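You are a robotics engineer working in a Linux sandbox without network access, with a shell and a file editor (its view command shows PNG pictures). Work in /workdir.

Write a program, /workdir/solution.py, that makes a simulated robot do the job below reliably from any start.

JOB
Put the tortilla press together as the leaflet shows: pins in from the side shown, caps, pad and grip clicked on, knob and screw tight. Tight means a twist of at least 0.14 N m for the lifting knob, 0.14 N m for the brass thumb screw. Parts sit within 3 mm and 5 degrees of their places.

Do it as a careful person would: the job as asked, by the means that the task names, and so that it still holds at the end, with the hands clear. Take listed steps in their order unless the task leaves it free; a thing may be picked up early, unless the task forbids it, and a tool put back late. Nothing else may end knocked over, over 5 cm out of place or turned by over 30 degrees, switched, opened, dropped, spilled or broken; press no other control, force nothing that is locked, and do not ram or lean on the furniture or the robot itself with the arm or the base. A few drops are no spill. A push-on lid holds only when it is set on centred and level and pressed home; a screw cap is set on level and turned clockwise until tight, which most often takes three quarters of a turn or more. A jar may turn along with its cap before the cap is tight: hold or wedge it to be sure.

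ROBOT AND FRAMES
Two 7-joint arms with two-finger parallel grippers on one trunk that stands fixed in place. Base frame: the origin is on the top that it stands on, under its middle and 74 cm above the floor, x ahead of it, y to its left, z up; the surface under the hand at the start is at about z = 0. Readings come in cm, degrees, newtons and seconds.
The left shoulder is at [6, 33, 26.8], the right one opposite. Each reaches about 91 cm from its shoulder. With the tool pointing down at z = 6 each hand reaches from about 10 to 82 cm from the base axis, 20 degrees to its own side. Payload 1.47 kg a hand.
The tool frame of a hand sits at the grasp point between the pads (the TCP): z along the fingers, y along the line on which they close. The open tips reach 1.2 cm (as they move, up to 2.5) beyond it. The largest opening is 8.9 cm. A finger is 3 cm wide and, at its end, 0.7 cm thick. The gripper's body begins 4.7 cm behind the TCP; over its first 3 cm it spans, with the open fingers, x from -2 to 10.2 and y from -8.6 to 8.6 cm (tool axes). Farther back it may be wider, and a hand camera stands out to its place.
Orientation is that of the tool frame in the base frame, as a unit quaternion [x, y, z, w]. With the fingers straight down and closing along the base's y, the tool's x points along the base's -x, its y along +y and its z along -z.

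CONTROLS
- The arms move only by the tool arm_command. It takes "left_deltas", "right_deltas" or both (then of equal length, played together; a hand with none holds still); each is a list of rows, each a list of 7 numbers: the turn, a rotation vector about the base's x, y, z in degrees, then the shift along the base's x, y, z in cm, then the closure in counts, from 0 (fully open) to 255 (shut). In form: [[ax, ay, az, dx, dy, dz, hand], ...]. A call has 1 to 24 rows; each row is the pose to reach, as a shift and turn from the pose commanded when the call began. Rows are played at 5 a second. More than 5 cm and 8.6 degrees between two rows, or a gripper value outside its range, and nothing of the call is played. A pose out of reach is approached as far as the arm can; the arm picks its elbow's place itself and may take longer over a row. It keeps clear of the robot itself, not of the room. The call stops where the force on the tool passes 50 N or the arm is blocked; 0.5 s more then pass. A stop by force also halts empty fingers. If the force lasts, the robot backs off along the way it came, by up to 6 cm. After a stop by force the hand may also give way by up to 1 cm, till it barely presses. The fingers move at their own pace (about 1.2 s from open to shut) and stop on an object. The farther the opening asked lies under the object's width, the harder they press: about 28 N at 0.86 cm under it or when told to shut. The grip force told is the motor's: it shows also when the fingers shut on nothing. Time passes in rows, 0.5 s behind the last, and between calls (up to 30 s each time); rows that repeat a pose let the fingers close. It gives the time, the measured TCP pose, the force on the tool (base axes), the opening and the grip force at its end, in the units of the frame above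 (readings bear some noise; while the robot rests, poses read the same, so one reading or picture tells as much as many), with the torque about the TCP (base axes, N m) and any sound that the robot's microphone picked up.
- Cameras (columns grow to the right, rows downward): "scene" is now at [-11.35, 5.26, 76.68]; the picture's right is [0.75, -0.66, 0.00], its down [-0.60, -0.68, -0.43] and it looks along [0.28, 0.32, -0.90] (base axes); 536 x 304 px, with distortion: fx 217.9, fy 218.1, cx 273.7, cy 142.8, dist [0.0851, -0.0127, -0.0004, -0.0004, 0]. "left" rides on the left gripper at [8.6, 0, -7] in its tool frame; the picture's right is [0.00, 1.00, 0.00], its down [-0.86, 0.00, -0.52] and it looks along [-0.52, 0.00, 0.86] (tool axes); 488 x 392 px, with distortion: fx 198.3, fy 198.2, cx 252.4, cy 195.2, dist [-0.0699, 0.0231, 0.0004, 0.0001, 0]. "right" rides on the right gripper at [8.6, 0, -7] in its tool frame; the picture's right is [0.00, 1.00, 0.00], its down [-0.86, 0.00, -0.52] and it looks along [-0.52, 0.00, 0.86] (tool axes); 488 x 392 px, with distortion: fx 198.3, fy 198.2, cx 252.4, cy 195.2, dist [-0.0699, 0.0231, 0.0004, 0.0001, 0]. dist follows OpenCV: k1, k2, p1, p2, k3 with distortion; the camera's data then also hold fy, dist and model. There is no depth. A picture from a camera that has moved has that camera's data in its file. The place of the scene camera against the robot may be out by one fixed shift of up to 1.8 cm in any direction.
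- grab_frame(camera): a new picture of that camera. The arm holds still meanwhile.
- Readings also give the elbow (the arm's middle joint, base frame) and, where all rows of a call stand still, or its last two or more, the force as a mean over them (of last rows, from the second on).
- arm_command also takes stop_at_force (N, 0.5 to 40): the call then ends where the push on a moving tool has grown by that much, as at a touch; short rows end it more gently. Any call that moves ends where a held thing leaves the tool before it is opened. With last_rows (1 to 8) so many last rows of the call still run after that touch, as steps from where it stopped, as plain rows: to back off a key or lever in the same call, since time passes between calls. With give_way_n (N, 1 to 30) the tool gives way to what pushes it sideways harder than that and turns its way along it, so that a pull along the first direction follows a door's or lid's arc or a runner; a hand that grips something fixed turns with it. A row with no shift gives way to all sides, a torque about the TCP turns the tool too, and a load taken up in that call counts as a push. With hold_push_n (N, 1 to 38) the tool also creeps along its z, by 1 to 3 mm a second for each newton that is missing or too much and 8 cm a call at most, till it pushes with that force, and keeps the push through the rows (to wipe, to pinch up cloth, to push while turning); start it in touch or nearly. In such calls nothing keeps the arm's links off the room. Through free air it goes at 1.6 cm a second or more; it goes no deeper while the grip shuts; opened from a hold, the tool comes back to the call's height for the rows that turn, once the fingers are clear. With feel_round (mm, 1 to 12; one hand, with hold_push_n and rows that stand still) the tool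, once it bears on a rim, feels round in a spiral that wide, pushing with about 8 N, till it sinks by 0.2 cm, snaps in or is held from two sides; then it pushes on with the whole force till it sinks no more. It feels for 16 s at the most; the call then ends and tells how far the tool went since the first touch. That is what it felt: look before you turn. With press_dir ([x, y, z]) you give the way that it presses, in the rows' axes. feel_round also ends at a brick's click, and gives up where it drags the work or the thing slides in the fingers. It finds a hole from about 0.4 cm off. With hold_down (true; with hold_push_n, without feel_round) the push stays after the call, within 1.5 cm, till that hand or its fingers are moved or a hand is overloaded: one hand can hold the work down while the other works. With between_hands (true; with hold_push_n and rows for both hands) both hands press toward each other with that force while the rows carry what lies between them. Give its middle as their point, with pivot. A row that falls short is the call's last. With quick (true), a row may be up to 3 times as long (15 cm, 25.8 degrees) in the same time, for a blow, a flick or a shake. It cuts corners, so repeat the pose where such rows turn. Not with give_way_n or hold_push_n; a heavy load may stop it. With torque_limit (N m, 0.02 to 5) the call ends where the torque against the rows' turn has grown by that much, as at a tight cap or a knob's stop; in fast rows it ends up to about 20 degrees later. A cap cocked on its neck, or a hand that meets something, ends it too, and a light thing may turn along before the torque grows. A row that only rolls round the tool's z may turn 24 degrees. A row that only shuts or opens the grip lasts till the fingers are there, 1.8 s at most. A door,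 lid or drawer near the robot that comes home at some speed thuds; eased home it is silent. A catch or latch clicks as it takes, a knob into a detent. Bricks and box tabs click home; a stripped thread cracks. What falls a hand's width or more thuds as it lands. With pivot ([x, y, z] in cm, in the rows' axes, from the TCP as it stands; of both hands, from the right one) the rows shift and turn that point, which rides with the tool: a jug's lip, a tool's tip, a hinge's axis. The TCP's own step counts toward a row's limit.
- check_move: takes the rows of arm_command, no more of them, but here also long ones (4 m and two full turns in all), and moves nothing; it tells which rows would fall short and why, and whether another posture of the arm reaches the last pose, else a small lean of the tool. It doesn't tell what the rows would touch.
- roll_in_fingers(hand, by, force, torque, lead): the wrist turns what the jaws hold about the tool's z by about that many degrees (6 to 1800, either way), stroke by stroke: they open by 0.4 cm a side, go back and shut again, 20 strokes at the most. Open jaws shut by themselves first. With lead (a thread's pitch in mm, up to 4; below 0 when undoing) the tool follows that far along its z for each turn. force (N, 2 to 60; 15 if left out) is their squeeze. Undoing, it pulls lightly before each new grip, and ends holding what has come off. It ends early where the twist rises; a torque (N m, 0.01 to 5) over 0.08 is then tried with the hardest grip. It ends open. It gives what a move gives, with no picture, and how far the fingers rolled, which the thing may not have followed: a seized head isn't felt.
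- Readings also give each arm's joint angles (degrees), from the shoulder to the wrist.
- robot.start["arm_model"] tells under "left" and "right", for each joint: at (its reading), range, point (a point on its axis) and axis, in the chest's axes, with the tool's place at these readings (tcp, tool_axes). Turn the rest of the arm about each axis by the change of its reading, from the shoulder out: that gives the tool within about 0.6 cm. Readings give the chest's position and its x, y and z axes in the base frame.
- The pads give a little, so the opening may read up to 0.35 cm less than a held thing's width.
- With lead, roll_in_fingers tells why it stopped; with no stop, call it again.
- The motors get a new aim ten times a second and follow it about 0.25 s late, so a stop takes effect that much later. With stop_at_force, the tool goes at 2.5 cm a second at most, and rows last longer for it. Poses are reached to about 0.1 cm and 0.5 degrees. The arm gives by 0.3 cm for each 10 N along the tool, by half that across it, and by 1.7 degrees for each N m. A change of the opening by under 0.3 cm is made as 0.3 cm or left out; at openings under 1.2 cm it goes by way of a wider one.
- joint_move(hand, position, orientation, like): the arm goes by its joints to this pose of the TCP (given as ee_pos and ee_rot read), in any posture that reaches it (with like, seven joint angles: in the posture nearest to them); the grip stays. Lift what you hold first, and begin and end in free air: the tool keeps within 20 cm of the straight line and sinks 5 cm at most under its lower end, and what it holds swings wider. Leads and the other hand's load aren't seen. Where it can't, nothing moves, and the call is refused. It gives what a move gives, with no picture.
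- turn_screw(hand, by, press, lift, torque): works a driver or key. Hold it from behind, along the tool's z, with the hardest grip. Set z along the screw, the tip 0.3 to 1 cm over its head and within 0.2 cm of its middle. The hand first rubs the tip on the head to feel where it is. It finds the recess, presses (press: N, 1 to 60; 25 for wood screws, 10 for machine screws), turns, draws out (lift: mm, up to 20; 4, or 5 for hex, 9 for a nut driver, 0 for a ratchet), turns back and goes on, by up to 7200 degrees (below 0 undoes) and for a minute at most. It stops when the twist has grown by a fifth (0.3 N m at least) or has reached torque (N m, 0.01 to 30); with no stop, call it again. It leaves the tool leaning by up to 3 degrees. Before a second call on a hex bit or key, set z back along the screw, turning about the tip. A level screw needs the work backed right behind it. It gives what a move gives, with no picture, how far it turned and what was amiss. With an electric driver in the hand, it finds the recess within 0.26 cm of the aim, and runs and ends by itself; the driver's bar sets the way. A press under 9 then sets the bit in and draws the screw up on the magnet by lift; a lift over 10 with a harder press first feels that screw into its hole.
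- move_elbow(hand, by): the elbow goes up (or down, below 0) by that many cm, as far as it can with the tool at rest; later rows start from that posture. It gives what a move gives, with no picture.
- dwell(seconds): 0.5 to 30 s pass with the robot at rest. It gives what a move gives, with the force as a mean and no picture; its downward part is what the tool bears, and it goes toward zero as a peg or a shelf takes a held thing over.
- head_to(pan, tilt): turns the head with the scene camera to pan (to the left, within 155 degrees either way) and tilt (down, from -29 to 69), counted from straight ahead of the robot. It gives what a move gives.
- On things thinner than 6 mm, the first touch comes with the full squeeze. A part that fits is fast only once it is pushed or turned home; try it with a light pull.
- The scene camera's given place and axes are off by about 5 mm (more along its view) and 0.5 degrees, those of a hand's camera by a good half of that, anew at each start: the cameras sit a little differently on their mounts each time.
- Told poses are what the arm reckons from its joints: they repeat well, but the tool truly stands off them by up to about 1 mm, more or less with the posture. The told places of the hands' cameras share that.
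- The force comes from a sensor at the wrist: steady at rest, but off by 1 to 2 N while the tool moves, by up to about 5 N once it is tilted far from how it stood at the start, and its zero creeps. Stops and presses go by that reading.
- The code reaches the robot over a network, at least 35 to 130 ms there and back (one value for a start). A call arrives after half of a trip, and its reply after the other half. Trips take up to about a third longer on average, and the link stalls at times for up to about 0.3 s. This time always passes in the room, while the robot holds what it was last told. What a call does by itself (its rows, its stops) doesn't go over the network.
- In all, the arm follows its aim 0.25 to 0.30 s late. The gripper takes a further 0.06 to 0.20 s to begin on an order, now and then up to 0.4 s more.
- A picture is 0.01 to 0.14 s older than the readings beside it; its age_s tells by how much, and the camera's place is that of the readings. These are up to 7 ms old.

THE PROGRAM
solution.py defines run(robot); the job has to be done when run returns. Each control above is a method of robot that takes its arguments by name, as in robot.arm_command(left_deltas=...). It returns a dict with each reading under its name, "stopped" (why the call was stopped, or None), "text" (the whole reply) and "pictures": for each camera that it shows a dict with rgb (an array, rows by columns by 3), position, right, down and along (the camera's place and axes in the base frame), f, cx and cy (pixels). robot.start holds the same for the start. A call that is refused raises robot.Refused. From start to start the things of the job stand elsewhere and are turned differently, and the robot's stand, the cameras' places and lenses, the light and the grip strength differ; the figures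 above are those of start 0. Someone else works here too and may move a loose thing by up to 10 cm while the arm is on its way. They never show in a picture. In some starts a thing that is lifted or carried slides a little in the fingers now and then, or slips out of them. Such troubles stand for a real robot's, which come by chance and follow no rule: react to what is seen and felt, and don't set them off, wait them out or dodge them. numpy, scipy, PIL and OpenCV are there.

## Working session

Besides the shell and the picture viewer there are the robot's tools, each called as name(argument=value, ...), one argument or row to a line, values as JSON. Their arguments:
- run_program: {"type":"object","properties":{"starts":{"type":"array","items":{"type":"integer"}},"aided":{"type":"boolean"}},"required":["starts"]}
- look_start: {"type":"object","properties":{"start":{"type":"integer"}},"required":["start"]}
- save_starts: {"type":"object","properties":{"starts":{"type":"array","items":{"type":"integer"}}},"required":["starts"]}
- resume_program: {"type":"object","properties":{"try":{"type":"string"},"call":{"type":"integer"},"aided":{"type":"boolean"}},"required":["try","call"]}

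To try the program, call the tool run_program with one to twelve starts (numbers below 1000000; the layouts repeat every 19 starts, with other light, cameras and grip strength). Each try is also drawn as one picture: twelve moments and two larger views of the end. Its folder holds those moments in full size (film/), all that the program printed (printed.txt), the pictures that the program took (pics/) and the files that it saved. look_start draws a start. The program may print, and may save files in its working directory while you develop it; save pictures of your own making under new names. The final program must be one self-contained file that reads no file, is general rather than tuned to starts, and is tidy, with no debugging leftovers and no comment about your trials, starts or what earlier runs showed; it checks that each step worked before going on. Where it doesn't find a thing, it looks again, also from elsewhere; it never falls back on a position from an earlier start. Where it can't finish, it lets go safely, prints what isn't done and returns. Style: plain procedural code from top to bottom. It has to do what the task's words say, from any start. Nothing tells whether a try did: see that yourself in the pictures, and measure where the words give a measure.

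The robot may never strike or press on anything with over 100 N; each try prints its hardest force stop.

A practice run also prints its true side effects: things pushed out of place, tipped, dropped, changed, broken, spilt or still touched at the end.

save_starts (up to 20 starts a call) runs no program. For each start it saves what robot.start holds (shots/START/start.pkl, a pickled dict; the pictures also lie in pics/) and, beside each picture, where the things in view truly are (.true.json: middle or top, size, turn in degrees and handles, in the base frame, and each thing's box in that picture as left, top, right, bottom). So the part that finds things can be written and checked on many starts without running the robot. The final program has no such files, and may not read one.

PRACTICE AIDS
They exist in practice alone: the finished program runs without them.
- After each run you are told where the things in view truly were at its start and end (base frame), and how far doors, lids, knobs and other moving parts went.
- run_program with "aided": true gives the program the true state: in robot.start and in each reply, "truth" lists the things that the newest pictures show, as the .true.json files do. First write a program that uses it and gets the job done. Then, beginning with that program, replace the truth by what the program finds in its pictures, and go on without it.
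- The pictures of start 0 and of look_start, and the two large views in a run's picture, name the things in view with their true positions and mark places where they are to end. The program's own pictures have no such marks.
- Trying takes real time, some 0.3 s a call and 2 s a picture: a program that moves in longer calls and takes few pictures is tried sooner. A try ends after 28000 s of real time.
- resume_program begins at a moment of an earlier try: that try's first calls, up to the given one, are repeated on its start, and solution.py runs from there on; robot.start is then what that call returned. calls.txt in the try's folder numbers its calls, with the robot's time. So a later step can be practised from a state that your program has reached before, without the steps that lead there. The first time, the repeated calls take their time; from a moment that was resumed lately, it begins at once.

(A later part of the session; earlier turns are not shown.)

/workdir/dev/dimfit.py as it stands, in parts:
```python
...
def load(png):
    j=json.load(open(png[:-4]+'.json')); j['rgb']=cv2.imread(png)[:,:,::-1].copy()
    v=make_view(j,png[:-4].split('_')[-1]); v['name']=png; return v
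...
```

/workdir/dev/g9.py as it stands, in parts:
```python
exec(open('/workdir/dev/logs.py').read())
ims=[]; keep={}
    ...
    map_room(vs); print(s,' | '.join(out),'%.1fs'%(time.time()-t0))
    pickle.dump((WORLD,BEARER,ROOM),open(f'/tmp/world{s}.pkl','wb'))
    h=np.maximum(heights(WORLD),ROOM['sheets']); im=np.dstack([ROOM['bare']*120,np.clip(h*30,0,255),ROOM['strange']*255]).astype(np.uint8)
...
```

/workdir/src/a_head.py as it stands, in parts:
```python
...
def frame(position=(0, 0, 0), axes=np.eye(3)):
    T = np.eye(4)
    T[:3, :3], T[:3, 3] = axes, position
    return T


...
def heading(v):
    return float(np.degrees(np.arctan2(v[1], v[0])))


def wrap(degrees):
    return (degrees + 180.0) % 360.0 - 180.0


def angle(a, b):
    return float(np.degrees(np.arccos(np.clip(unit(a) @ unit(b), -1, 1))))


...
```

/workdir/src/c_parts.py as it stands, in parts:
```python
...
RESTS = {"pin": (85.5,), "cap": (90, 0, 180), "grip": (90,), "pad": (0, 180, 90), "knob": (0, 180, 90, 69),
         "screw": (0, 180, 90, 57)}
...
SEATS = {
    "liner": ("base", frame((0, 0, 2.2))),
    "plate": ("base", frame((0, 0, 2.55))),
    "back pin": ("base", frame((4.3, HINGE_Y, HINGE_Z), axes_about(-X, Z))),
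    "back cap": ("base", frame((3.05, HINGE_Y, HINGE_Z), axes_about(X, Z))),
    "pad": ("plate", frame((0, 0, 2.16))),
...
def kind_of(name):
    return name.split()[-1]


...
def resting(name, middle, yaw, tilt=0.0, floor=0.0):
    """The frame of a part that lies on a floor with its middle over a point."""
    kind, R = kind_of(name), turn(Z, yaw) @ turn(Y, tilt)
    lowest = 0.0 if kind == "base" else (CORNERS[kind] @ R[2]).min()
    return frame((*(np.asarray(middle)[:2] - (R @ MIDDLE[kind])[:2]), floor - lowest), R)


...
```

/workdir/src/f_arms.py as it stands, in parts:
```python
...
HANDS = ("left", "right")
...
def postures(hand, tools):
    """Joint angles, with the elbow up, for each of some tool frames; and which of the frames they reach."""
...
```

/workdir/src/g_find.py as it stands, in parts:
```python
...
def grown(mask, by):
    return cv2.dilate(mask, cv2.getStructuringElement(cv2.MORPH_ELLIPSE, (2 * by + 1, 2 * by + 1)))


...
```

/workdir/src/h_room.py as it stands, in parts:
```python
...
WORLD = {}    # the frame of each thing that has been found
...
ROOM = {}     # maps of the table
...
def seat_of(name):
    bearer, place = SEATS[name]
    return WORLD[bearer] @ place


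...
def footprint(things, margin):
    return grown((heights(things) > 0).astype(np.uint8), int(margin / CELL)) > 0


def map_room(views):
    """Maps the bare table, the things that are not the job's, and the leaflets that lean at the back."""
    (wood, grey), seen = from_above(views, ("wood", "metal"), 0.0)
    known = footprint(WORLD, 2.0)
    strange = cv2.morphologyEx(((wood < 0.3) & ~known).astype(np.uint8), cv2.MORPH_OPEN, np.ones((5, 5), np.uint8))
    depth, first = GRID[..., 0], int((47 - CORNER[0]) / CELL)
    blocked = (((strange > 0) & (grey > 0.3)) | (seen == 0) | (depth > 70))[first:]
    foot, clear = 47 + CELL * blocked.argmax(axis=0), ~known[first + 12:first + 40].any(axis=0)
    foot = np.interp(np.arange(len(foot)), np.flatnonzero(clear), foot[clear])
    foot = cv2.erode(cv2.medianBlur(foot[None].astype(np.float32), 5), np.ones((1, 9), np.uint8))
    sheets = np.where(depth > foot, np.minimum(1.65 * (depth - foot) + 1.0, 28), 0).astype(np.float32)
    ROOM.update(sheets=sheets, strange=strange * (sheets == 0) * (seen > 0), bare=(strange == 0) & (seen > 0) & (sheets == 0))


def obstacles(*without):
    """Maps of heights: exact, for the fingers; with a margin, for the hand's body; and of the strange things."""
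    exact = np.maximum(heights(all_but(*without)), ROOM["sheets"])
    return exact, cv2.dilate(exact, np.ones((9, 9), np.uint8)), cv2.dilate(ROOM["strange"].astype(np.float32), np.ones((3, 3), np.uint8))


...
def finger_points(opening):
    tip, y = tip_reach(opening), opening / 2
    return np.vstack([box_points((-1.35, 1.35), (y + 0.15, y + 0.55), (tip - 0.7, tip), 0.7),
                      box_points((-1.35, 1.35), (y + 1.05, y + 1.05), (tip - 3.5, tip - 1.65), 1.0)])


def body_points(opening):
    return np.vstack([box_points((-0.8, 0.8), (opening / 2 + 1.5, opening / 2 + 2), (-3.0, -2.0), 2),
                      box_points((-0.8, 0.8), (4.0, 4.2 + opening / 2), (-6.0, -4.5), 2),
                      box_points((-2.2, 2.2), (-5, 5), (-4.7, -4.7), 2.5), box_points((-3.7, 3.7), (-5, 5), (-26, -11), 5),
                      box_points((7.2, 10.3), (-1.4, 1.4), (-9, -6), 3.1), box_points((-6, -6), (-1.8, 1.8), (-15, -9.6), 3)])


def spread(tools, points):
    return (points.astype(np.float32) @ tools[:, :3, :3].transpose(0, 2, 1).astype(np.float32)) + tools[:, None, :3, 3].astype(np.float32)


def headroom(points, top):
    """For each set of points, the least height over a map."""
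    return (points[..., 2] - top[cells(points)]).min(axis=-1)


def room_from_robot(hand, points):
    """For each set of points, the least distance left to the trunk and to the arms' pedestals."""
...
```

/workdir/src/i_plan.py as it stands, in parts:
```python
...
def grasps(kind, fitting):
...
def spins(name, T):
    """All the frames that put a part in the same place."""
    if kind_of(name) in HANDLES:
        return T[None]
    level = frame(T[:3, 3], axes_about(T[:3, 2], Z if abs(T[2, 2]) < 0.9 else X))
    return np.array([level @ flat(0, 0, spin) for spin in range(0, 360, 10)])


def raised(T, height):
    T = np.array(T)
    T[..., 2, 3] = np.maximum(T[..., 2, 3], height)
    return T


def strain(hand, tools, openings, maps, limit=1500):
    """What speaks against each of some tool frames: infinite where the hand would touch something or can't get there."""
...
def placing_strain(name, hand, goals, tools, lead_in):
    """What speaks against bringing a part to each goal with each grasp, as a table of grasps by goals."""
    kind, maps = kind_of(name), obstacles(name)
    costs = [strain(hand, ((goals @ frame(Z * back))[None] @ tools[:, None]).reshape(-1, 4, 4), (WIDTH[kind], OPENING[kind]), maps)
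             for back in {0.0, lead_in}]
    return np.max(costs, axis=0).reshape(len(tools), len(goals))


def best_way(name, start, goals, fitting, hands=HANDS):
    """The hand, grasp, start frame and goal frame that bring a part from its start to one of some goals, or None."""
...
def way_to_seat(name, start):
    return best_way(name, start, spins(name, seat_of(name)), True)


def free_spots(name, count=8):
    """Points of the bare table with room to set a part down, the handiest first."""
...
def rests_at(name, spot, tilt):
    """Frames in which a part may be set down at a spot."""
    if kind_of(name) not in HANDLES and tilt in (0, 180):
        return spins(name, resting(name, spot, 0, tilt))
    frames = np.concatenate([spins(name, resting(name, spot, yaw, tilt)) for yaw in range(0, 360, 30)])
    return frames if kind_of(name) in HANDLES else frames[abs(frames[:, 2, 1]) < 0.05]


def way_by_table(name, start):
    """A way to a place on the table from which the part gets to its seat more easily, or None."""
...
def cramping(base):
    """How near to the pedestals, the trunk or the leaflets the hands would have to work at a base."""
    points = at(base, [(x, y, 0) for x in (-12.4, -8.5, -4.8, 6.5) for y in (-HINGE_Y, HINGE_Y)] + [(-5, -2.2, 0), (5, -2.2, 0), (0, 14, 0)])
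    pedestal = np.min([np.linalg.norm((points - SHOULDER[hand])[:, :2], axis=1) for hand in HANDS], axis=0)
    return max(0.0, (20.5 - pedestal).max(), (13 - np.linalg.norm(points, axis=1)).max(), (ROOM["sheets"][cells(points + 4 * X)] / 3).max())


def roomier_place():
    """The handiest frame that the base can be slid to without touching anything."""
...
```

```bash
cd /workdir && for i in 3 4 5 8 9 10 11 12 13; do echo "=== e$i"; cat dev/e$i.py; done | cut -c1-260
```

```text
=== e3
def run(robot):
    begin(robot); set_gap('left',3.6)
    MOUNT['left']=nudge(np.array([-0.15,0.0,0.15,*np.radians([-.17,-.05,-.14])]))
    B=flat(30.3,26.7,-84.6); D=flat(29.65,3.35,-93); P=B@flat(0,0,0,2.5)
    pin=D@frame((6.35,-6.42,2.1),axes_about(-X,Z))
    G=D@pointing_down((-2.75,-6.42,3.7),0)
    travel('left',raised(G,8)); v=look('left')
    p2,q=fit(SHAPES['pin'],pin,[v],np.array([.02,.5,.5,.05,.003,.001]),about=(0,0,4.5)); print(pose_str(inverse(D)@p2),q)
    settle('left',G); set_gap('left',0); say('pin grip')
    held=inverse(tool('left'))@pin; held[1,3]=0
    shift('left',(0,0,6)); say('lifted'); look('left'); print(truth('hinge pin'))
    goal=lambda x: B@frame((x,9.6,3.6),axes_about(-X,Z))@inverse(held)
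    travel('left',goal(-3.5),12); v=look('left')
    h2,q=fit(SHAPES['pin'],held,[v],np.array([.03,.1,.3,.05,.005,.001]),held='left',about=(0,0,8.2)); print(pose_str(held),pose_str(h2),q); held=h2
    B,q=fit(SHAPES['base'],B,[v],others=[(SHAPES['plate'],P),(SHAPES['pin'],tool('left')@h2)]); print(pose_str(B),q)
    overlay(v,[(SHAPES['base'],B),(SHAPES['plate'],P),(SHAPES['pin'],tool('left')@h2)],'o1.png')
    settle('left',goal(-3.3)); look('left')
    for i in range(22):
        shift('left',B[:3,0]*(.2 if i<4 else .4),.1); print(at(inverse(B)@tool('left')@held,(0,0,0)),B[:3,:3].T@force('left'),NOW['left_moment'],NOW['stopped'])
        if np.linalg.norm(force('left'))>10: break
    look('left'); set_gap('left',3.6); shift('left',(0,0,6)); look('left'); print(truth('hinge pin'))
    cap=D@frame((7.95,-6.42,1.6),axes_about(X,Z))
    G=D@pointing_down((7.95+1.8,-6.42,3.55),180)
    travel('left',raised(G,8),12); v=look('left')
    c2,q=fit(SHAPES['cap'],cap,[v],np.array([.02,.5,.5,.05,.003,.001]),about=(0,0,.9)); print(pose_str(inverse(D)@c2),q)
    settle('left',G); set_gap('left',0); say('cap grip')
    held=inverse(tool('left'))@cap; held[1,3]=0
    shift('left',(0,0,6)); say('lifted'); look('left'); print(truth('pin cap'))
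    goal=lambda x: B@frame((x,9.6,3.6),axes_about(X,Z))@inverse(held)
    travel('left',goal(5.0),12); v=look('left')
    h2,q=fit(SHAPES['cap'],held,[v],np.array([.03,.1,.3,.01,.01,.001]),held='left',about=(0,0,.9)); print(pose_str(held),pose_str(h2),q)
    B,q=fit(SHAPES['base'],B,[v],others=[(SHAPES['plate'],P)]); print(pose_str(B),q)
    overlay(v,[(SHAPES['base'],B),(SHAPES['plate'],P),(SHAPES['cap'],tool('left')@h2)],'o2.png')
    settle('left',goal(4.7))
    for i in range(9):
        shift('left',B[:3,0]*-.2,.1); print(at(inverse(B)@tool('left')@held,(0,0,0)),B[:3,:3].T@force('left'),NOW['left_moment'],NOW['stopped'],NOW['text'][-60:])
        if np.linalg.norm(force('left'))>12: break
    look('left'); print(truth('hinge pin'),truth('pin cap'))
=== e4
def run(robot):
    begin(robot); set_gap('left',3.0)
    MOUNT['left']=nudge(np.array([-0.15,0.0,0.15,*np.radians([-.17,-.05,-.14])]))
    B=flat(30.33,26.65,-84.4); D=flat(29.65,3.35,-93); P=B@flat(0,0,0,2.5)
    cap=D@frame((7.95,-6.42,1.6),axes_about(X,Z))
    G=D@pointing_down((7.95+1.28+1.5,-6.42,3.55),180)
    travel('left',raised(G,6.5),12); v=look('left'); print(truth('pin cap'))
    c2,q=fit(SHAPES['cap'],cap,[v],np.array([.02,.5,.5,.05,.003,.001]),about=(0,0,.9)); print(pose_str(inverse(D)@c2),q)
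    overlay(v,[(SHAPES['cap'],c2)],'o0.png')
    c=at(inverse(D),c2[:3,3]); cap=D@frame((c[0],c[1],1.6),axes_about(X,Z))
    G=D@pointing_down((c[0]+1.28+1.5,c[1],3.55),180)
    settle('left',G); look('left'); set_gap('left',0); say('cap grip'); look('left')
    if gap('left')>1.9: set_gap('left',3); return
    held=inverse(tool('left'))@cap; held[1,3]=0
    shift('left',(0,0,1),.3); say('lifted');shift('left',(0,0,5)); say('lifted'); look('left'); print(truth('pin cap'))
    goal=lambda x: B@frame((x,9.6,3.6),axes_about(X,Z))@inverse(held)
    travel('left',goal(5.0),12); v=look('left')
    h2,q=fit(SHAPES['cap'],held,[v],np.array([.2,.03,.3,.01,.05,.001]),held='left',about=(0,0,1.5)); print(pose_str(held),pose_str(h2),q)
    pin=B@frame((4.3,9.6,3.6),axes_about(-X,Z))
    B2,q=fit(SHAPES['base'],B,[v],np.array([.3,.3,.03,.003,.003,.005]),others=[(SHAPES['plate'],P),(SHAPES['pin'],pin)],about=(0,9.6,3.6)); print(pose_str(B2),q); B=B2
    overlay(v,[(SHAPES['base'],B),(SHAPES['plate'],P),(SHAPES['cap'],tool('left')@h2),(SHAPES['pin'],B@frame((4.3,9.6,3.6),axes_about(-X,Z)))],'o2.png')
    settle('left',goal(4.6)); look('left')
    for i in range(12):
        shift('left',B[:3,0]*-.15,.1); print(at(inverse(B)@tool('left')@held,(0,0,0)),B[:3,:3].T@force('left'),NOW['left_moment'],NOW['stopped'],[l for l in NOW['text'].split('\n') if not l.startswith(('left','right','chest','head','clock'))])
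        v=look('left'); p2,q=fit(SHAPES['pin'],pin,[v],np.array([.02,.02,.5,.003,.003,.001]),others=[(SHAPES['base'],B)],reaches=(10,6,4,2)); pin=p2
        print('   pin',at(inverse(B),p2[:3,3]),truth('hinge pin'),truth('pin cap'))
        if np.linalg.norm(force('left'))>14: break
=== e5
def run(robot):
    begin(robot); NOW['left_closure']=255
    MOUNT['left']=nudge(np.array([-0.15,0.0,0.15,*np.radians([-.17,-.05,-.14])]))
    B=flat(30.35,26.72,-84.6); P=B@flat(0,0,0,2.5)
    set_gap('left',3.5); say('open'); shift('left',(0,0,6)); set_gap('left',8.9); look('left'); print(truth('hinge pin'),truth('pin cap'))
    # camera toward +y (outside); tool y = press x * s
    tilt=6.0
    def pinch(z):
        R=turn(Y,tilt)@pointing_down((0,0,0),90)[:3,:3]
        tipB=np.array([5.25,9.6,z]); return B@frame(tipB-R[:,2]*1.2-turn(Y,tilt)@X*4.44,R)
    T=pinch(5.5); print(at(inverse(B)@T,[(0,4.44,1.2),(0,-4.44,1.2)]))
    travel('left',T,12); v=look('left')
    pin=B@frame((4.3,9.6,3.6),axes_about(-X,Z)); cap=B@frame((3.3,9.6,3.6),axes_about(X,Z))
    B,q=fit(SHAPES['base'],B,[v],np.array([.3,.3,.03,.003,.003,.005]),others=[(SHAPES['plate'],P),(SHAPES['pin'],pin)],about=(0,9.6,3.6)); print(pose_str(B),q)
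    overlay(v,[(SHAPES['base'],B),(SHAPES['plate'],P),(SHAPES['cap'],cap),(SHAPES['pin'],pin)],'o1.png')
    settle('left',pinch(4.2))
    s=shift('left',(0,0,-1.5),.1,stop_at_force=8); say('down'); print(at(inverse(B)@tool('left'),[(0,4.44,1.2),(0,-4.44,1.2)]))
    look('left')
    for g in (8.55,8.2,7.85,7.5,7.0):
        set_gap('left',g); say('close'); print(B[:3,:3].T@force('left')); look('left'); print(truth('hinge pin'),truth('pin cap'))
    set_gap('left',8.9); say('open'); shift('left',(0,0,3)); look('left'); print(truth('hinge pin'),truth('pin cap'),truth('press base'))
=== e8
def extra(): return [l for l in NOW['text'].split('\n') if not l.startswith(('left','right','chest','head','clock'))]
def run(robot):
    begin(robot)
    B=flat(30.27,26.7,-84.6)
    def rep(t): print(t,NOW['clock'],at(inverse(B)@tool('left'),[(0,gap('left')/2,tip_reach(gap('left'))),(0,-gap('left')/2,tip_reach(gap('left')))]).ravel(),B[:3,:3].T@force('left'),gap('left'),NOW['left_gripper_force'],extra())
    shift('left',(0,0,-1.5),.1,stop_at_force=6); rep('down')
    play('left',[np.zeros(6)]*8,hold_push_n=20); rep('push'); look('left')
    NOW['left_closure']=255
    play('left',[np.zeros(6)]*6,hold_push_n=20); rep('close'); look('left'); print(truth('hinge pin'),truth('pin cap'))
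    set_gap('left',8.9); rep('open'); shift('left',(0,0,3)); look('left'); print(truth('hinge pin'),truth('pin cap'),truth('press base'))
=== e9
def run(robot):
    begin(robot)
    MOUNT['left']=nudge(np.array([-0.15,0.0,0.15,*np.radians([-.17,-.05,-.14])]))
    B=flat(30.3,26.7,-84.6); P=B@flat(0,0,0,2.5)
    set_gap('left',4.5)
    for name,(x,y,z) in (('pad',(47.5,19,0)),('knob',(48.2,-.8,0)),('screw',(28.4,-4.5,.8))):
        for yaw,lean,h in ((180,0,8),(90,25,7.5),(-150,45,8.5)):
            R=pointing_down((0,0,0),yaw,lean)[:3,:3]
            T=frame(np.array([x,y,z+h])+turn(Z,yaw)@[-1.5 if lean==0 else 0,0,0],R)
            try: travel('left',T,14); look('left')
            except Exception as e: print(name,yaw,e)
    pad=flat(47.5,19,0)
    G=pointing_down((47.5,19,2.85),180)
    travel('left',raised(G,7),14); v=look('left')
    pad,q=fit(SHAPES['pad'],pad,[v],np.array([.5,.5,.03,.003,.003,.001])); print(pose_str(pad),q)
    G=pointing_down((pad[0,3]+.6,pad[1,3],2.85),180)
    settle('left',G); set_gap('left',0); say('pad grip')
    held=inverse(tool('left'))@pad; held[1,3]=0
    shift('left',(0,0,8)); look('left')
    def goal(z):
        c=at(P,(0,0,z)); R=G[:3,:3]; return frame(c-R@held[:3,3],R)
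    travel('left',goal(4.2),14); v=look('left')
    h2,q=fit(SHAPES['pad'],held,[v],np.array([.2,.03,.1,.01,.01,.001]),held='left',about=(0,0,.7)); print(pose_str(held),pose_str(h2),q)
    P,q=fit(SHAPES['plate'],P,[v],np.array([.3,.3,.03,.003,.003,.005]),others=[(SHAPES['pad'],tool('left')@h2)]); print(pose_str(P),q)
    overlay(v,[(SHAPES['plate'],P),(SHAPES['pad'],tool('left')@h2)],'o1.png')
    settle('left',goal(3.2)); look('left')
    for i in range(16):
        shift('left',(0,0,-.15),.1); print(at(inverse(P)@tool('left')@held,(0,0,0)),force('left'),extra())
        if force('left')[2]>30: break
    look('left'); print(truth('lever pad'))
    set_gap('left',4.5); shift('left',(0,0,5)); look('left'); print(truth('lever pad'))
=== e10
def run(robot):
    begin(robot)
    MOUNT['left']=nudge(np.array([-0.15,0.0,0.15,*np.radians([-.17,-.05,-.14])]))
    B=flat(30.3,26.7,-84.6); P=B@flat(0,0,0,2.5)
    for name,tn,S,site,top,zg in (('knob','lifting knob',flat(48.3,-.7,0),(-5,-2.2),2.26,1.2),('screw','brass thumb screw',flat(28.5,-4.4,0,.8),(5,-2.2),1.85,1.2)):
        set_gap('left',4.8)
        G=pointing_down(S[:3,3]+[0,0,zg+2.4],-30)
        travel('left',raised(G,7.5),14); v=look('left')
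        S,q=fit(SHAPES[name],S,[v],np.array([.5,.5,.03,.003,.003,.001])); print(pose_str(S),q)
        G=pointing_down(S[:3,3]+[0,0,zg+2.4],-30)
        settle('left',G); set_gap('left',0); say(name+' grip')
        held=inverse(tool('left'))@S; held[1,3]=0
        shift('left',(0,0,8)); look('left')
        def goal(z):
            c=at(P,(*site,z)); R=G[:3,:3]; return frame(c-R@held[:3,3],R)
        travel('left',goal(top+1.0),14); v=look('left')
        h2,q=fit(SHAPES[name],held,[v],np.array([.2,.03,.1,.03,.03,.001]),held='left',about=(0,0,2)); print(pose_str(held),pose_str(h2),q); held=h2
        P,q=fit(SHAPES['plate'],P,[v],np.array([.3,.3,.03,.003,.003,.01]),others=[(SHAPES[name],tool('left')@h2),(SHAPES['pad'],P@flat(0,0,0,2.16))]); print(pose_str(P),q)
        overlay(v,[(SHAPES['plate'],P),(SHAPES[name],tool('left')@h2)],'o_%s.png'%name)
        settle('left',goal(top+.2)); look('left')
        for i in range(12):
            shift('left',(0,0,-.12),.1); print(at(inverse(P)@tool('left')@held,(0,0,0)),force('left'),extra())
            if force('left')[2]>4: break
        look('left'); print(truth(tn))
        for k in range(4):
            note(robot.roll_in_fingers(hand='left',by=720,force=15,torque=0.2,lead=1.0)); say('roll'); print(NOW['left_ee_rot'],at(inverse(P)@tool('left')@held,(0,0,0))); look('left'); print(truth(tn),[t for t in NOW['truth'] if t['name']==tn])
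            if 'twist' in NOW['text'] or NOW['stopped']: break
        set_gap('left',4.8); shift('left',(0,0,5)); look('left'); print(truth(tn))
=== e11
def run(robot):
    begin(robot)
    MOUNT['left']=nudge(np.array([-0.15,0.0,0.15,*np.radians([-.17,-.05,-.14])]))
    B=flat(30.3,26.7,-84.6); P=B@flat(0,0,0,2.55); D=flat(29.75,3.35,-93)
    set_gap('left',3.6)
    L=D@flat(-7.55,-10.5,0,2.0); g=pointing_down((0,7,5.35),-90)
    travel('left',raised(L@g,11),14); v=look('left')
    L,q=fit(SHAPES['lever'],L,[v],np.array([.5,.5,.1,.02,.02,.05])); print(pose_str(inverse(D)@L),q); overlay(v,[(SHAPES['lever'],L)],'o1.png')
    settle('left',L@g); set_gap('left',0); say('lever grip')
    held=inverse(g); shift('left',(0,0,1),.3); say('lift'); shift('left',(0,0,8)); say('lift'); look('left')
    goal=lambda z: B@flat(0,-9.6,0,z)@inverse(held)
    travel('left',goal(6.3),16); v=look('left')
    h2,q=fit(SHAPES['lever'],held,[v],np.array([.05,.2,.2,.05,.01,.01]),held='left',about=(0,7,3.25)); print(pose_str(held),pose_str(h2),q); held=h2
    B,q=fit(SHAPES['base'],B,[v],np.array([.3,.3,.03,.003,.003,.005]),others=[(SHAPES['plate'],P),(SHAPES['lever'],tool('left')@held)],about=(0,-9.6,3.6)); print(pose_str(B),q)
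    overlay(v,[(SHAPES['base'],B),(SHAPES['plate'],P),(SHAPES['lever'],tool('left')@h2)],'o2.png')
    settle('left',goal(5.2))
    for i in range(12):
        shift('left',(0,0,-.2),.1); print(at(inverse(B)@tool('left')@held,(0,0,0)),force('left'),NOW['left_moment'],extra())
        if force('left')[2]>3: break
    look('left'); set_gap('left',3.6); shift('left',(0,0,4)); look('left'); print(truth('press lever'))
    # pin
    pin=D@frame((6.35,-11.42,2.1),axes_about(-X,Z))
    G=D@pointing_down((-2.75,-11.42,3.7),0)
    travel('left',raised(G,7)); v=look('left')
    p2,q=fit(SHAPES['pin'],pin,[v],np.array([.02,.5,.5,.05,.003,.001]),about=(0,0,4.5)); print(pose_str(inverse(D)@p2),q)
    settle('left',G); set_gap('left',0); say('pin grip')
    held=inverse(tool('left'))@pin; held[1,3]=0
    shift('left',(0,0,6)); say('lifted'); look('left'); print(truth('hinge pin'))
    goal=lambda x: B@frame((x,-9.6,3.6),axes_about(-X,Z))@inverse(held)
    travel('left',goal(-3.5),14); v=look('left')
    h2,q=fit(SHAPES['pin'],held,[v],np.array([.03,.1,.3,.05,.005,.001]),held='left',about=(0,0,8.2)); print(pose_str(held),pose_str(h2),q); held=h2
    B,q=fit(SHAPES['base'],B,[v],np.array([.3,.3,.03,.003,.003,.005]),others=[(SHAPES['plate'],P),(SHAPES['pin'],tool('left')@h2),(SHAPES['lever'],B@flat(0,-9.6,0,3.6))],about=(-2.9,-9.6,3.6)); print(pose_str(B),q)
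    overlay(v,[(SHAPES['base'],B),(SHAPES['plate'],P),(SHAPES['pin'],tool('left')@h2)],'o3.png')
    settle('left',goal(-3.3)); 
    s=shift('left',B[:3,0]*8.3,.3,stop_at_force=6); print(at(inverse(B)@tool('left')@held,(0,0,0)),B[:3,:3].T@force('left'),extra())
    look('left'); set_gap('left',3.6); shift('left',(0,0,7)); look('left'); print(truth('hinge pin'))
=== e12
def run(robot):
    begin(robot); NOW['left_closure']=255
    MOUNT['left']=nudge(np.array([-0.15,0.0,0.15,*np.radians([-.17,-.05,-.14])]))
    B=flat(30.3,26.7,-84.6); P=B@flat(0,0,0,2.55); D=flat(29.75,3.35,-93)
    held=inverse(pointing_down((-2.75,-11.42,3.7),0))@frame((6.35,-11.42,2.1),axes_about(-X,Z))
    goal=lambda x: B@frame((x,-9.6,3.6),turn(X,-18)@axes_about(-X,Z))@inverse(held)
    print(posture('left',goal(-3.5)),posture('left',goal(4.3)))
    travel('left',goal(-3.5),12); v=look('left'); say('pre')
    h2,q=fit(SHAPES['pin'],held,[v],np.array([.03,.1,.3,.05,.005,.001]),held='left',about=(0,0,8.2)); print(pose_str(held),pose_str(h2),q); held=h2
    B,q=fit(SHAPES['base'],B,[v],np.array([.3,.3,.03,.003,.003,.005]),others=[(SHAPES['plate'],P),(SHAPES['pin'],tool('left')@h2),(SHAPES['lever'],B@flat(0,-9.6,0,3.6))],about=(-2.9,-9.6,3.6)); print(pose_str(B),q)
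    overlay(v,[(SHAPES['base'],B),(SHAPES['plate'],P),(SHAPES['pin'],tool('left')@h2),(SHAPES['lever'],B@flat(0,-9.6,0,3.6))],'o3.png')
    settle('left',goal(-3.3)); 
    s=shift('left',B[:3,0]*8.3,.3,stop_at_force=6); print(at(inverse(B)@tool('left')@held,(0,0,0)),B[:3,:3].T@force('left'),extra())
    look('left'); set_gap('left',3.6); shift('left',-tool('left')[:3,2]*5); look('left'); print(truth('hinge pin'),truth('press lever'))
    # grip
    set_gap('left',4.2)
    S=D@frame((-.85,1.8,1.9),axes_about(Y,Z)); G=D@pointing_down((-.85,5.75,3.6),-90)
    travel('left',raised(G,8),14); v=look('left')
    S,q=fit(SHAPES['grip'],S,[v],np.array([.05,.5,.5,.05,.003,.001]),about=(0,0,3.9)); print(pose_str(inverse(D)@S),q); overlay(v,[(SHAPES['grip'],S)],'o1.png')
    G=S@inverse(frame((-.85,1.8,1.9),axes_about(Y,Z)))@pointing_down((-.85,5.75,3.6),-90)
    settle('left',G); look('left'); set_gap('left',0); say('grip grip'); 
    if gap('left')>2.4: return
    held=inverse(tool('left'))@S; held[1,3]=0
    shift('left',(0,0,1),.3); say('lift'); shift('left',(0,0,8)); look('left')
    L=B@flat(0,-9.6,0,3.6)
    goal=lambda y: L@frame((0,y,3.25),axes_about(Y,Z))@inverse(held)
    travel('left',goal(20.5),14); v=look('left')
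    h2,q=fit(SHAPES['grip'],held,[v],np.array([.1,.03,.3,.01,.03,.001]),held='left',about=(0,0,3.9)); print(pose_str(held),pose_str(h2),q); held=h2
    L,q=fit(SHAPES['lever'],L,[v],np.array([.1,.1,.05,.02,.003,.02]),others=[(SHAPES['grip'],tool('left')@h2)]); print(pose_str(inverse(B)@L),q)
    overlay(v,[(SHAPES['lever'],L),(SHAPES['grip'],tool('left')@h2)],'o2.png')
    settle('left',goal(20.0)); look('left')
    shift('left',L[:3,1]*-8.3,.3,stop_at_force=6); print(at(inverse(L)@tool('left')@held,(0,0,0)),B[:3,:3].T@force('left'),extra())
    for i in range(12):
        shift('left',L[:3,1]*-.2,.1); print(at(inverse(L)@tool('left')@held,(0,0,0)),B[:3,:3].T@force('left'),extra())
        if 'snap' in NOW['text'] or np.linalg.norm(force('left'))>30: break
    look('left'); set_gap('left',4.2); shift('left',(0,0,5)); look('left'); print(truth('lever grip'),truth('press lever'),truth('press base'))
=== e13
def run(robot):
    begin(robot); NOW['left_closure']=255
    B=flat(30.3,26.7,-84.2); L=B@flat(0,-9.6,0,3.6)
    y0=at(inverse(L),tool('left')[:3,3])[1]-16.88
    rep=lambda: print(at(inverse(L),tool('left')[:3,3])-[0,y0,0],B[:3,:3].T@force('left'),gap('left'),extra())
    shift('left',L[:3,1]*-3.6,.3); rep()
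    for i in range(20):
        shift('left',L[:3,1]*-.2,.1); rep()
        if 'snap' in NOW['text'] or np.linalg.norm(force('left'))>30: break
    look('left'); print(truth('lever grip'),truth('press lever'),truth('press base')); set_gap('left',4.2); shift('left',(0,0,5)); look('left'); print(truth('lever grip'),truth('press lever'),truth('press base'))
```

View /workdir/start0/pics/000_scene.png

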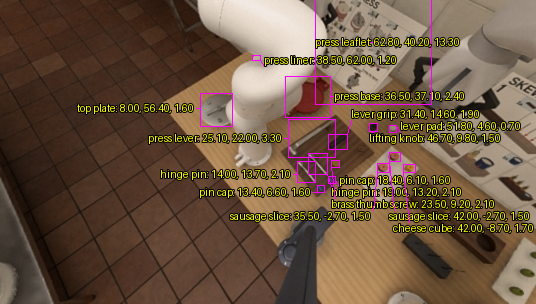

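```bash
cd /workdir && python3 - <<'E'
s=open('src/h_room.py').read()
old=s[s.index('    depth, first = GRID[..., 0]'):s.index('def obstacles')]
new='''    depth, first = GRID[..., 0], int((47 - CORNER[0]) / CELL)
    paper = ((strange > 0) & (grey > 0.3)).astype(np.uint8)
    paper |= grown(paper, 6) & known & ~footprint(WORLD, 0.5)
    foot = 47 + CELL * ((paper > 0) | (seen == 0) | (depth > 70))[first:].argmax(axis=0)
    foot = cv2.erode(cv2.medianBlur(foot[None].astype(np.float32), 5), np.ones((1, 9), np.uint8))
    sheets = np.where(depth > foot, np.minimum(1.65 * (depth - foot) + 1.0, 28), 0).astype(np.float32)
    bare = cv2.morphologyEx(((strange == 0) & (seen > 0) & (sheets == 0)).astype(np.uint8), cv2.MORPH_OPEN, np.ones((9, 9), np.uint8))
    patches = cv2.connectedComponents(bare, connectivity=4)[1]
    ROOM.update(sheets=sheets, strange=strange * (sheets == 0) * (seen > 0), bare=patches == np.bincount(patches[bare > 0]).argmax())


'''
open('src/h_room.py','w').write(s.replace(old,new))
E
(python3 dev/g9.py 0 2 3 4 5 6 > /tmp/a.txt &  python3 dev/g9.py 7 8 9 10 11 12 > /tmp/b.txt; wait); cat /tmp/a.txt /tmp/b.txt | cut -c1-60; python3 -c "
import cv2,numpy as np
a=np.hstack([cv2.imread('/tmp/m0.png'),cv2.imread('/tmp/m7.png')]); cv2.imwrite('/workdir/v/m.png',cv2.resize(a,None,fx=.6,fy=.6,interpolation=cv2.INTER_AREA))"; ls runs/024_start4 runs/024_start4/pics | head -40; sed -n 50,60p runs/024_start4/calls.txt | cut -c1-250; df -h /workdir | tail -1
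```

```text
0 base *2.16(0.1,0) | board *2.20(0.1,0),0.64,0.33 | liner *
2 base *2.16(0.1,0) | board *2.11(0.1,0),0.53,0.40 | liner *
3 base *2.08(0.1,0) | board *2.23(0.2,0),0.60,0.54 | liner *
4 base *2.16(0.1,0) | board *2.25(0.1,0),0.61,0.33 | liner *
5 base *2.34(0.3,0) | board *2.00(0.1,0),0.50,0.01 | liner *
6 base *2.15(0.1,0) | board *2.11(0.1,0),0.33,0.21 | liner *
7 base *2.24(0.1,0) | board *2.36(0.2,0),0.74,0.61 | liner *
8 base *2.05(0.1,0) | board *2.43(0.1,0),0.80,0.33 | liner *
9 base *2.21(0.1,0) | board *2.06(0.1,0),0.51,0.22 | liner *
10 base *1.99(0.1,0) | board *2.17(0.1,0),0.63,0.44 | liner 
11 base *2.02(0.2,0) | board *2.06(0.3,0),0.58,0.32 | liner 
12 base *1.95(0.2,0) | board *2.32(0.1,0),0.49,0.46 | liner 
runs/024_start4:
calls.txt
film
film.png
pics
printed.txt
solution.py

runs/024_start4/pics:
000_left.json
000_left.png
000_right.json
000_right.png
000_scene.json
000_scene.png
005_left.json
005_left.png
007_left.json
007_left.png
010_left.json
010_left.png
014_left.json
014_left.png
025_left.json
025_left.png
031_left.json
031_left.png
035_left.json
035_left.png
039_left.json
039_left.png
045_left.json
045_left.png
048_left.json
048_left.png
053_left.json
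053_left.png
061_left.json
061_left.png
072_left.json
50 83.0 s grab_frame
51 84.2 s arm_command
52 85.2 s arm_command
53 86.2 s arm_command
54 87.7 s arm_command
55 89.0 s arm_command
56 89.8 s arm_command
57 92.7 s joint_move
58 94.1 s arm_command
59 94.1 s grab_frame
60 95.3 s arm_command
/dev/vda        252G  1.9G   80G   3% /
```

View /workdir/v/m.png

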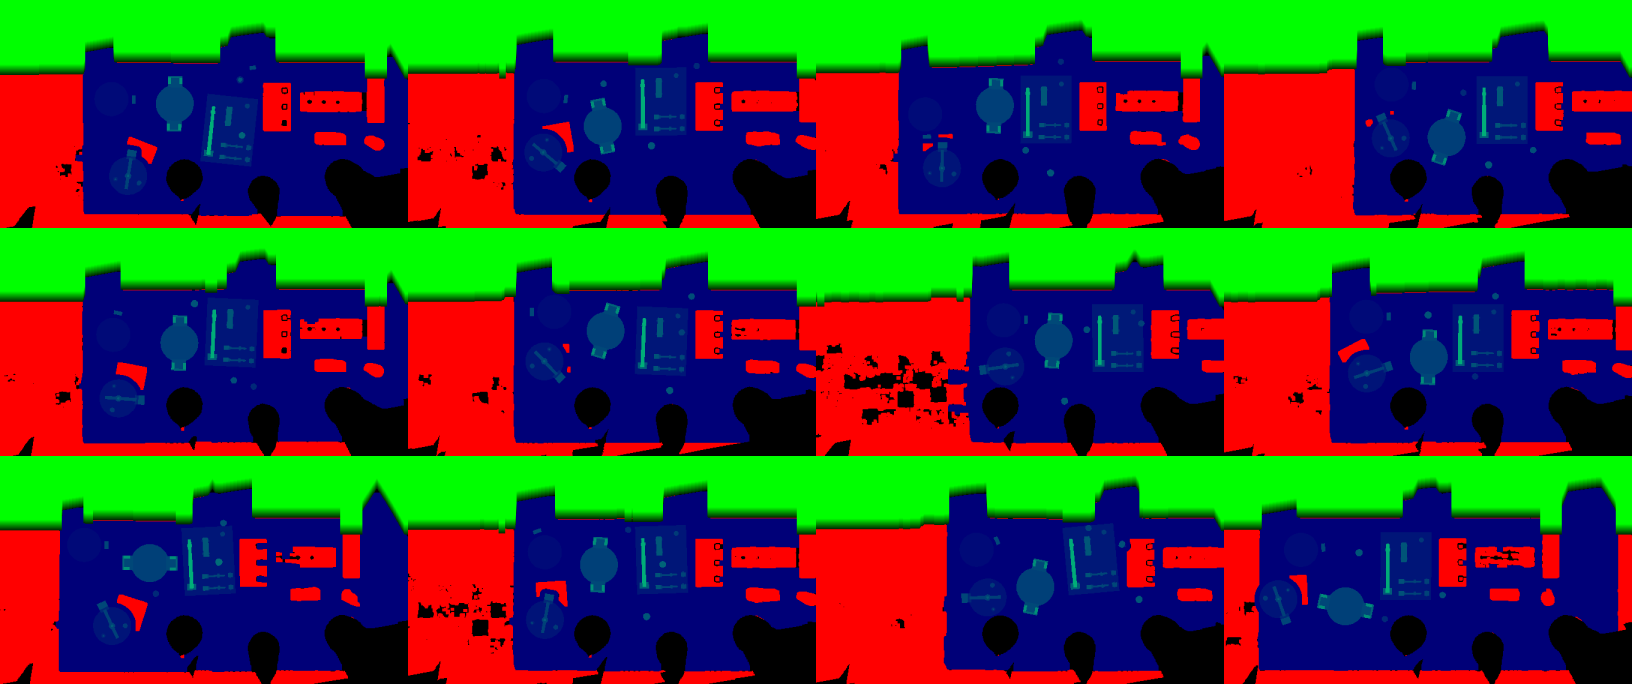

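```bash
cd /workdir && cat > dev/p1.py <<'E'
exec(open('/workdir/dev/logs.py').read())
slide=int(sys.argv[1])
def lean(T): return angle(T[:3,2],-Z)
for s in [int(a) for a in sys.argv[2:]]:
    w,b,r=pickle.load(open(f'/tmp/world{s}.pkl','rb')); WORLD.clear(); BEARER.clear(); WORLD.update(w); BEARER.update(b); ROOM.update(r)
    t0=time.time(); out=[]; B=WORLD['base']
    if slide:
        P=roomier_place(); out.append('cramp %.1f->%.1f by %s %.0f (%.1fs)'%(cramping(B),cramping(P),np.round((P-B)[:2,3]),wrap(heading(P[:3,0])-heading(B[:3,0])),time.time()-t0)); WORLD['base']=P
    for n in SEATS:
        t1=time.time(); way=way_to_seat(n,WORLD[n]); tag=''
        if not way:
            way=way_by_table(n,WORLD[n]); tag='T'
        out.append(n.replace('back ','b').replace('front ','f')+' '+(tag+'%s%.1f(%.0f/%.0f)'%(way['hand'][0],way['cost'],lean(way['start']@way['grasp']),lean(way['goal']@way['grasp'])) if way else 'NONE')+(' %.0fs'%(time.time()-t1) if time.time()-t1>3 else ''))
        WORLD[n]=seat_of(n); BEARER[n]=SEATS[n][0]
    print(s,np.round(B[:2,3]),' | '.join(out),'%.0fs'%(time.time()-t0),flush=True)
E
export OMP_NUM_THREADS=1; (python3 dev/p1.py 0 0 2 3 4 5 6 > /tmp/a.txt 2>&1 &  python3 dev/p1.py 0 7 8 9 10 11 12 > /tmp/b.txt 2>&1; wait); cat /tmp/a.txt /tmp/b.txt
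```

```text
0 [37. 37.] liner l0.2(0/0) | plate l1.4(10/10) | bpin l2.5(10/0) | bcap l1.3(0/0) | pad Tr0.8(0/0) 19s | knob Tl5.4(15/15) 3s | screw l0.0(0/0) | lever l2.6(10/10) | fpin l5.6(20/10) | fcap r1.2(0/0) | grip l2.7(15/18) 24s
2 [27. 29.] liner l5.2(15/15) | plate l3.0(20/20) | bpin r3.0(0/10) | bcap l6.4(0/30) | pad r0.8(0/0) | knob r0.0(0/0) | screw l1.2(0/0) | lever r0.0(0/0) | fpin l0.8(0/0) | fcap l1.7(0/0) | grip l5.1(15/25) 3s
3 [32. 35.] liner l0.8(0/0) | plate l2.7(0/0) | bpin l0.8(0/0) | bcap l1.3(0/0) | pad l0.8(0/0) | knob l0.3(0/0) | screw r0.0(0/0) | lever l2.2(10/10) | fpin l4.2(10/10) | fcap r2.1(0/10) | grip l2.5(0/10) 3s
4 [37. 28.] liner l0.0(0/0) | plate l2.2(10/10) | bpin l1.3(0/10) | bcap l2.1(0/10) | pad r0.7(0/0) | knob l1.0(15/15) | screw l0.0(0/0) | lever l0.0(0/0) | fpin Tl1.5(0/5) 17s | fcap l2.0(0/10) | grip l1.6(15/15) 20s
5 [35. 47.] liner l0.6(0/0) | plate l0.0(0/0) | bpin l2.5(0/10) | bcap r4.2(0/10) | pad l2.4(15/15) | knob l0.0(0/0) | screw l0.0(0/0) | lever l1.1(0/0) | fpin l2.4(10/0) | fcap l3.2(0/0) | grip l1.9(0/0) 3s
6 [35. 30.] liner l1.7(15/15) | plate l4.2(10/10) | bpin l0.9(0/0) | bcap r1.3(0/0) | pad Tr1.7(0/0) 4s | knob l1.0(15/15) | screw l0.0(0/0) | lever r0.1(0/0) | fpin l4.0(0/10) | fcap r1.3(0/0) | grip l2.3(0/10) 7s
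7 [36. 35.] liner l3.8(0/0) | plate l2.5(0/0) | bpin Tl1.5(0/5) 17s | bcap l1.9(0/10) | pad l0.8(0/0) | knob r0.8(0/0) | screw l2.7(15/15) | lever l0.5(0/0) | fpin l1.7(10/0) | fcap l1.3(0/0) | grip l2.0(15/15) 20s
8 [23. 17.] liner l0.2(0/0) | plate l0.6(10/10) | bpin l0.8(0/0) | bcap r1.3(0/0) | pad r0.8(0/0) | knob l1.1(15/15) | screw l1.5(15/15) | lever l0.9(10/10) | fpin Tl1.5(0/5) 18s | fcap r2.6(0/0) | grip r1.1(0/0) 21s
9 [33. 11.] liner r0.0(0/0) | plate l7.9(20/20) | bpin l0.8(0/0) | bcap l2.5(0/0) | pad l1.1(0/0) | knob r1.9(15/15) | screw l0.0(0/0) | lever r0.0(0/0) | fpin l1.6(0/10) | fcap l4.1(0/0) | grip l1.4(0/0) 3s
10 [26. 25.] liner l4.0(15/15) | plate l6.0(10/10) | bpin l0.8(0/0) | bcap r1.3(0/0) | pad r1.2(0/0) | knob l1.2(15/15) | screw r0.0(0/0) | lever l1.7(10/10) | fpin Tl1.8(0/5) 16s | fcap r2.5(0/10) | grip r1.1(0/0) 19s
11 [25. 18.] liner l0.2(0/0) | plate l2.2(20/20) | bpin l0.8(0/0) | bcap r1.2(0/0) | pad r1.1(0/0) | knob l3.7(15/15) | screw r4.0(27/30) | lever r0.5(10/10) | fpin Tl1.5(0/5) 18s | fcap r1.3(0/0) | grip r1.3(0/0) 20s
12 [17. 59.] liner l0.0(0/0) | plate l1.1(0/0) | bpin l2.3(10/10) | bcap l3.9(0/10) | pad l9.9(15/15) | knob l0.0(0/0) | screw l3.7(30/30) | lever l0.7(0/0) | fpin l4.2(20/0) | fcap l8.1(0/0) | grip l3.4(15/18) 3s
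```

```bash
cd /workdir && cat > dev/p2.py <<'E'
exec(open('/workdir/dev/logs.py').read())
s=int(sys.argv[1]); name=sys.argv[2]
w,b,r=pickle.load(open(f'/tmp/world{s}.pkl','rb')); WORLD.update(w); BEARER.update(b); ROOM.update(r)
for n in SEATS:
    if n==name: break
    WORLD[n]=seat_of(n); BEARER[n]=SEATS[n][0]
kind=kind_of(name); print(WORLD[name]); starts=spins(name,WORLD[name]); tools,costs=grasps(kind,True); goals=spins(name,seat_of(name))
for hand in HANDS:
    tk=strain(hand,(starts[None]@tools[:,None]).reshape(-1,4,4),(WIDTH[kind],OPENING[kind]),obstacles(name),5000).reshape(len(tools),-1)
    pl=placing_strain(name,hand,goals,tools,LEAD_IN[kind])
    print(hand,'costs',costs[:12],'\n take',tk.min(axis=1)[:12],'\n place',pl.min(axis=1)[:12])
    for T in (starts[0]@tools[0],goals[0]@tools[0],goals[0]@frame(Z*LEAD_IN[kind])@tools[0]):
        print(T[:3,3],postures(hand,np.array([T,raised(T,HOVER)])),headroom(spread(T[None],finger_points(OPENING[kind])),obstacles(name)[0]),headroom(spread(T[None],body_points(OPENING[kind])),obstacles(name)[1]),room_from_robot(hand,spread(T[None],body_points(OPENING[kind]))))
E
python3 dev/p2.py 4 "front pin"; python3 dev/p2.py 0 pad | head -12;  python3 dev/p2.py 6 pad | head -4
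```

```text
[[-0.    1.    0.04 21.04]
 [-0.   -0.04  1.   -1.65]
 [ 1.    0.    0.    2.02]
 [ 0.    0.    0.    1.  ]]
left costs [0.  3.  0.3 3.3 0.5 3.5] 
 take [0.4  0.62 0.4  0.62 0.4  0.62] 
 place [inf inf inf inf inf inf]
[21.41  7.44  3.63] (array([[ 58.92,  -7.58,   0.01, 163.74,  -0.1 ,  23.89, -33.3 ],
       [ 58.93, -25.8 ,   0.01, 158.92,  -0.05,  46.94, -33.34]]), array([ True,  True])) [0.43] [3.6] [11.03]
[44.8  20.19  5.19] (array([[ 18.23,   7.27,   0.01, 141.59,   0.16,  31.13,  91.48],
       [ 18.23,  -3.39,  -0.  , 138.23,   0.12,  45.15,  91.52]]), array([ True,  True])) [1.26] [3.12] [28.31]
[42.6  12.82  5.2 ] (array([[ 28.84,   8.67,   0.01, 139.65,   0.15,  31.66, 102.1 ],
       [ 28.84,  -1.72,  -0.  , 136.35,   0.11,  45.35, 102.14]]), array([ True,  True])) [-2.39] [2.05] [29.23]
right costs [0.  3.  0.3 3.3 0.5 3.5] 
 take [1.09 0.4  1.09 0.4  1.09 0.4 ] 
 place [inf inf inf inf inf inf]
[21.41  7.44  3.63] (array([[ 69.13,  13.24,   0.  , 136.78,   0.04,  29.91, 161.42],
       [ 69.13,   0.87,   0.  , 133.34,   0.03,  45.72, 161.43]]), array([ True,  True])) [0.43] [3.6] [11.03]
[44.8  20.19  5.19] (array([[ 53.9 ,  48.48,  -0.01,  74.93,  -0.03,  56.67, -19.46],
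       [ 53.9 ,  43.08,  -0.  ,  71.02,  -0.03,  65.99, -19.47]]), array([ True,  True])) [1.26] [3.12] [24.36]
[42.6  12.82  5.2 ] (array([[ 51.4 ,  34.56,  -0.01,  99.1 ,  -0.04,  46.41, -21.96],
       [ 51.4 ,  27.74,  -0.  ,  95.99,  -0.03,  56.34, -21.97]]), array([ True,  True])) [-2.39] [2.05] [24.71]
[[ 0.    0.13 -0.99 52.33]
 [ 0.   -0.99 -0.13  4.66]
 [-1.   -0.   -0.    1.18]
 [ 0.    0.    0.    1.  ]]
left costs [0.4 0.4 0.8 0.8 1.2 1.2 0.  0.  0.4 0.4 0.8 0.8] 
 take [inf inf inf inf inf inf inf inf inf inf inf inf] 
 place [0.4 0.4 0.4 0.4 0.4 0.4 0.4 0.4 0.4 0.4 0.4 0.4]
[49.41  4.28  1.18] (array([[  43.84,   50.1 ,   14.18,  126.64, -120.56,   97.33,  171.  ],
       [  61.87,   26.36,   -3.91,  136.43, -112.87,   81.48,  164.84]]), array([ True,  True])) [-0.17] [-5.63] [17.94]
[36.59 37.05  7.68] (array([[ -7.59, -14.54,  -0.02, 160.63,   0.24,  33.94,  -7.81],
       [ -7.61, -23.46,  -0.02, 157.17,   0.18,  46.32,  -7.76]]), array([ True,  True])) [2.14] [4.84] [18.09]
[36.59 37.06  9.28] (array([[ -7.61, -17.55,  -0.02, 159.8 ,   0.22,  37.77,  -7.8 ],
[[-1.   -0.01  0.   49.1 ]
 [-0.01  1.    0.   18.13]
 [-0.    0.   -1.    1.39]
 [ 0.    0.    0.    1.  ]]
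```

```bash
cd /workdir && cat > dev/p3.py <<'E'
exec(open('/workdir/dev/logs.py').read())
s=int(sys.argv[1]); name=sys.argv[2]
w,b,r=pickle.load(open(f'/tmp/world{s}.pkl','rb')); WORLD.update(w); BEARER.update(b); ROOM.update(r)
for n in SEATS:
    if n==name: break
    WORLD[n]=seat_of(n); BEARER[n]=SEATS[n][0]
def lean(T): return angle(T[:3,2],-Z)*np.sign(T[2,0]+1e-9)
kind=kind_of(name); spots=free_spots(name); print(spots)
def show(tag,way): print(tag,way and '%s %.1f lean %.0f -> %.0f'%(way['hand'],way['cost'],lean(way['start']@way['grasp']),lean(way['goal']@way['grasp'])))
for t0 in RESTS[kind]:
    S=resting(name,spots[1],70,t0)
    show('seat from %s'%t0,way_to_seat(name,S))
    for t1 in RESTS[kind]:
        if t1!=t0: show('   %s->%s'%(t0,t1),best_way(name,S,rests_at(name,spots[0],t1),False))
E
for n in pad knob screw; do python3 dev/p3.py 6 $n; done; python3 dev/p3.py 6 "back cap"
```

```text
[array([14.  , -8.25]), array([14.75, -1.25]), array([ 18., -14.]), array([35.25, 46.  ]), array([44.25, 42.75]), array([41.5 , 49.25]), array([17.5 ,  5.25]), array([34.75, 53.  ])]
seat from 0 left 0.8 lean 0 -> 0
   0->180 None
   0->90 None
seat from 180 None
   180->0 None
   180->90 None
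seat from 90 None
   90->0 None
   90->180 None
[array([14.  , -8.25]), array([14.  ,  7.75]), array([14.5 , -1.25]), array([ 17.75, -14.25]), array([35.75, 46.5 ]), array([44.75, 43.  ]), array([42.  , 49.75]), array([ 9.25, 13.  ])]
seat from 0 left 0.0 lean 0 -> 0
   0->180 None
   0->90 right 6.5 lean 60 -> -30
   0->69 left 3.2 lean -30 -> 39
seat from 180 None
   180->0 None
   180->90 None
   180->69 None
seat from 90 None
   90->0 right 8.5 lean 61 -> -30
   90->180 None
   90->69 right 0.8 lean -15 -> 6
seat from 69 right 4.7 lean -9 -> 60
   69->0 right 4.6 lean -25 -> 45
   69->180 None
   69->90 right 0.7 lean 6 -> -15
[array([14.  , -8.25]), array([14.  ,  7.75]), array([14.5 , -1.25]), array([ 17.75, -14.25]), array([35.75, 46.5 ]), array([44.75, 43.  ]), array([42.  , 49.75]), array([ 9.25, 13.  ])]
seat from 0 right 0.0 lean 0 -> 0
   0->180 None
   0->90 right 7.4 lean 60 -> -30
   0->57 right 2.5 lean 30 -> -27
seat from 180 None
   180->0 None
   180->90 None
   180->57 None
seat from 90 None
   90->0 right 9.4 lean 61 -> -30
   90->180 None
   90->57 right 1.5 lean -15 -> 18
seat from 57 right 4.4 lean -12 -> 45
   57->0 right 3.3 lean -12 -> 45
   57->180 None
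   57->90 left 2.0 lean -20 -> 15
[array([14.  , -8.25]), array([15. ,  1.5]), array([ 18.25, -14.  ]), array([35.  , 45.75]), array([44.25, 42.5 ]), array([43.  , 20.25]), array([41.25, 49.  ]), array([34.5 , 52.75])]
seat from 90 left 0.6 lean 0 -> -0
   90->0 None
   90->180 None
seat from 0 None
   0->90 None
   0->180 None
seat from 180 None
   180->90 None
   180->0 None
```

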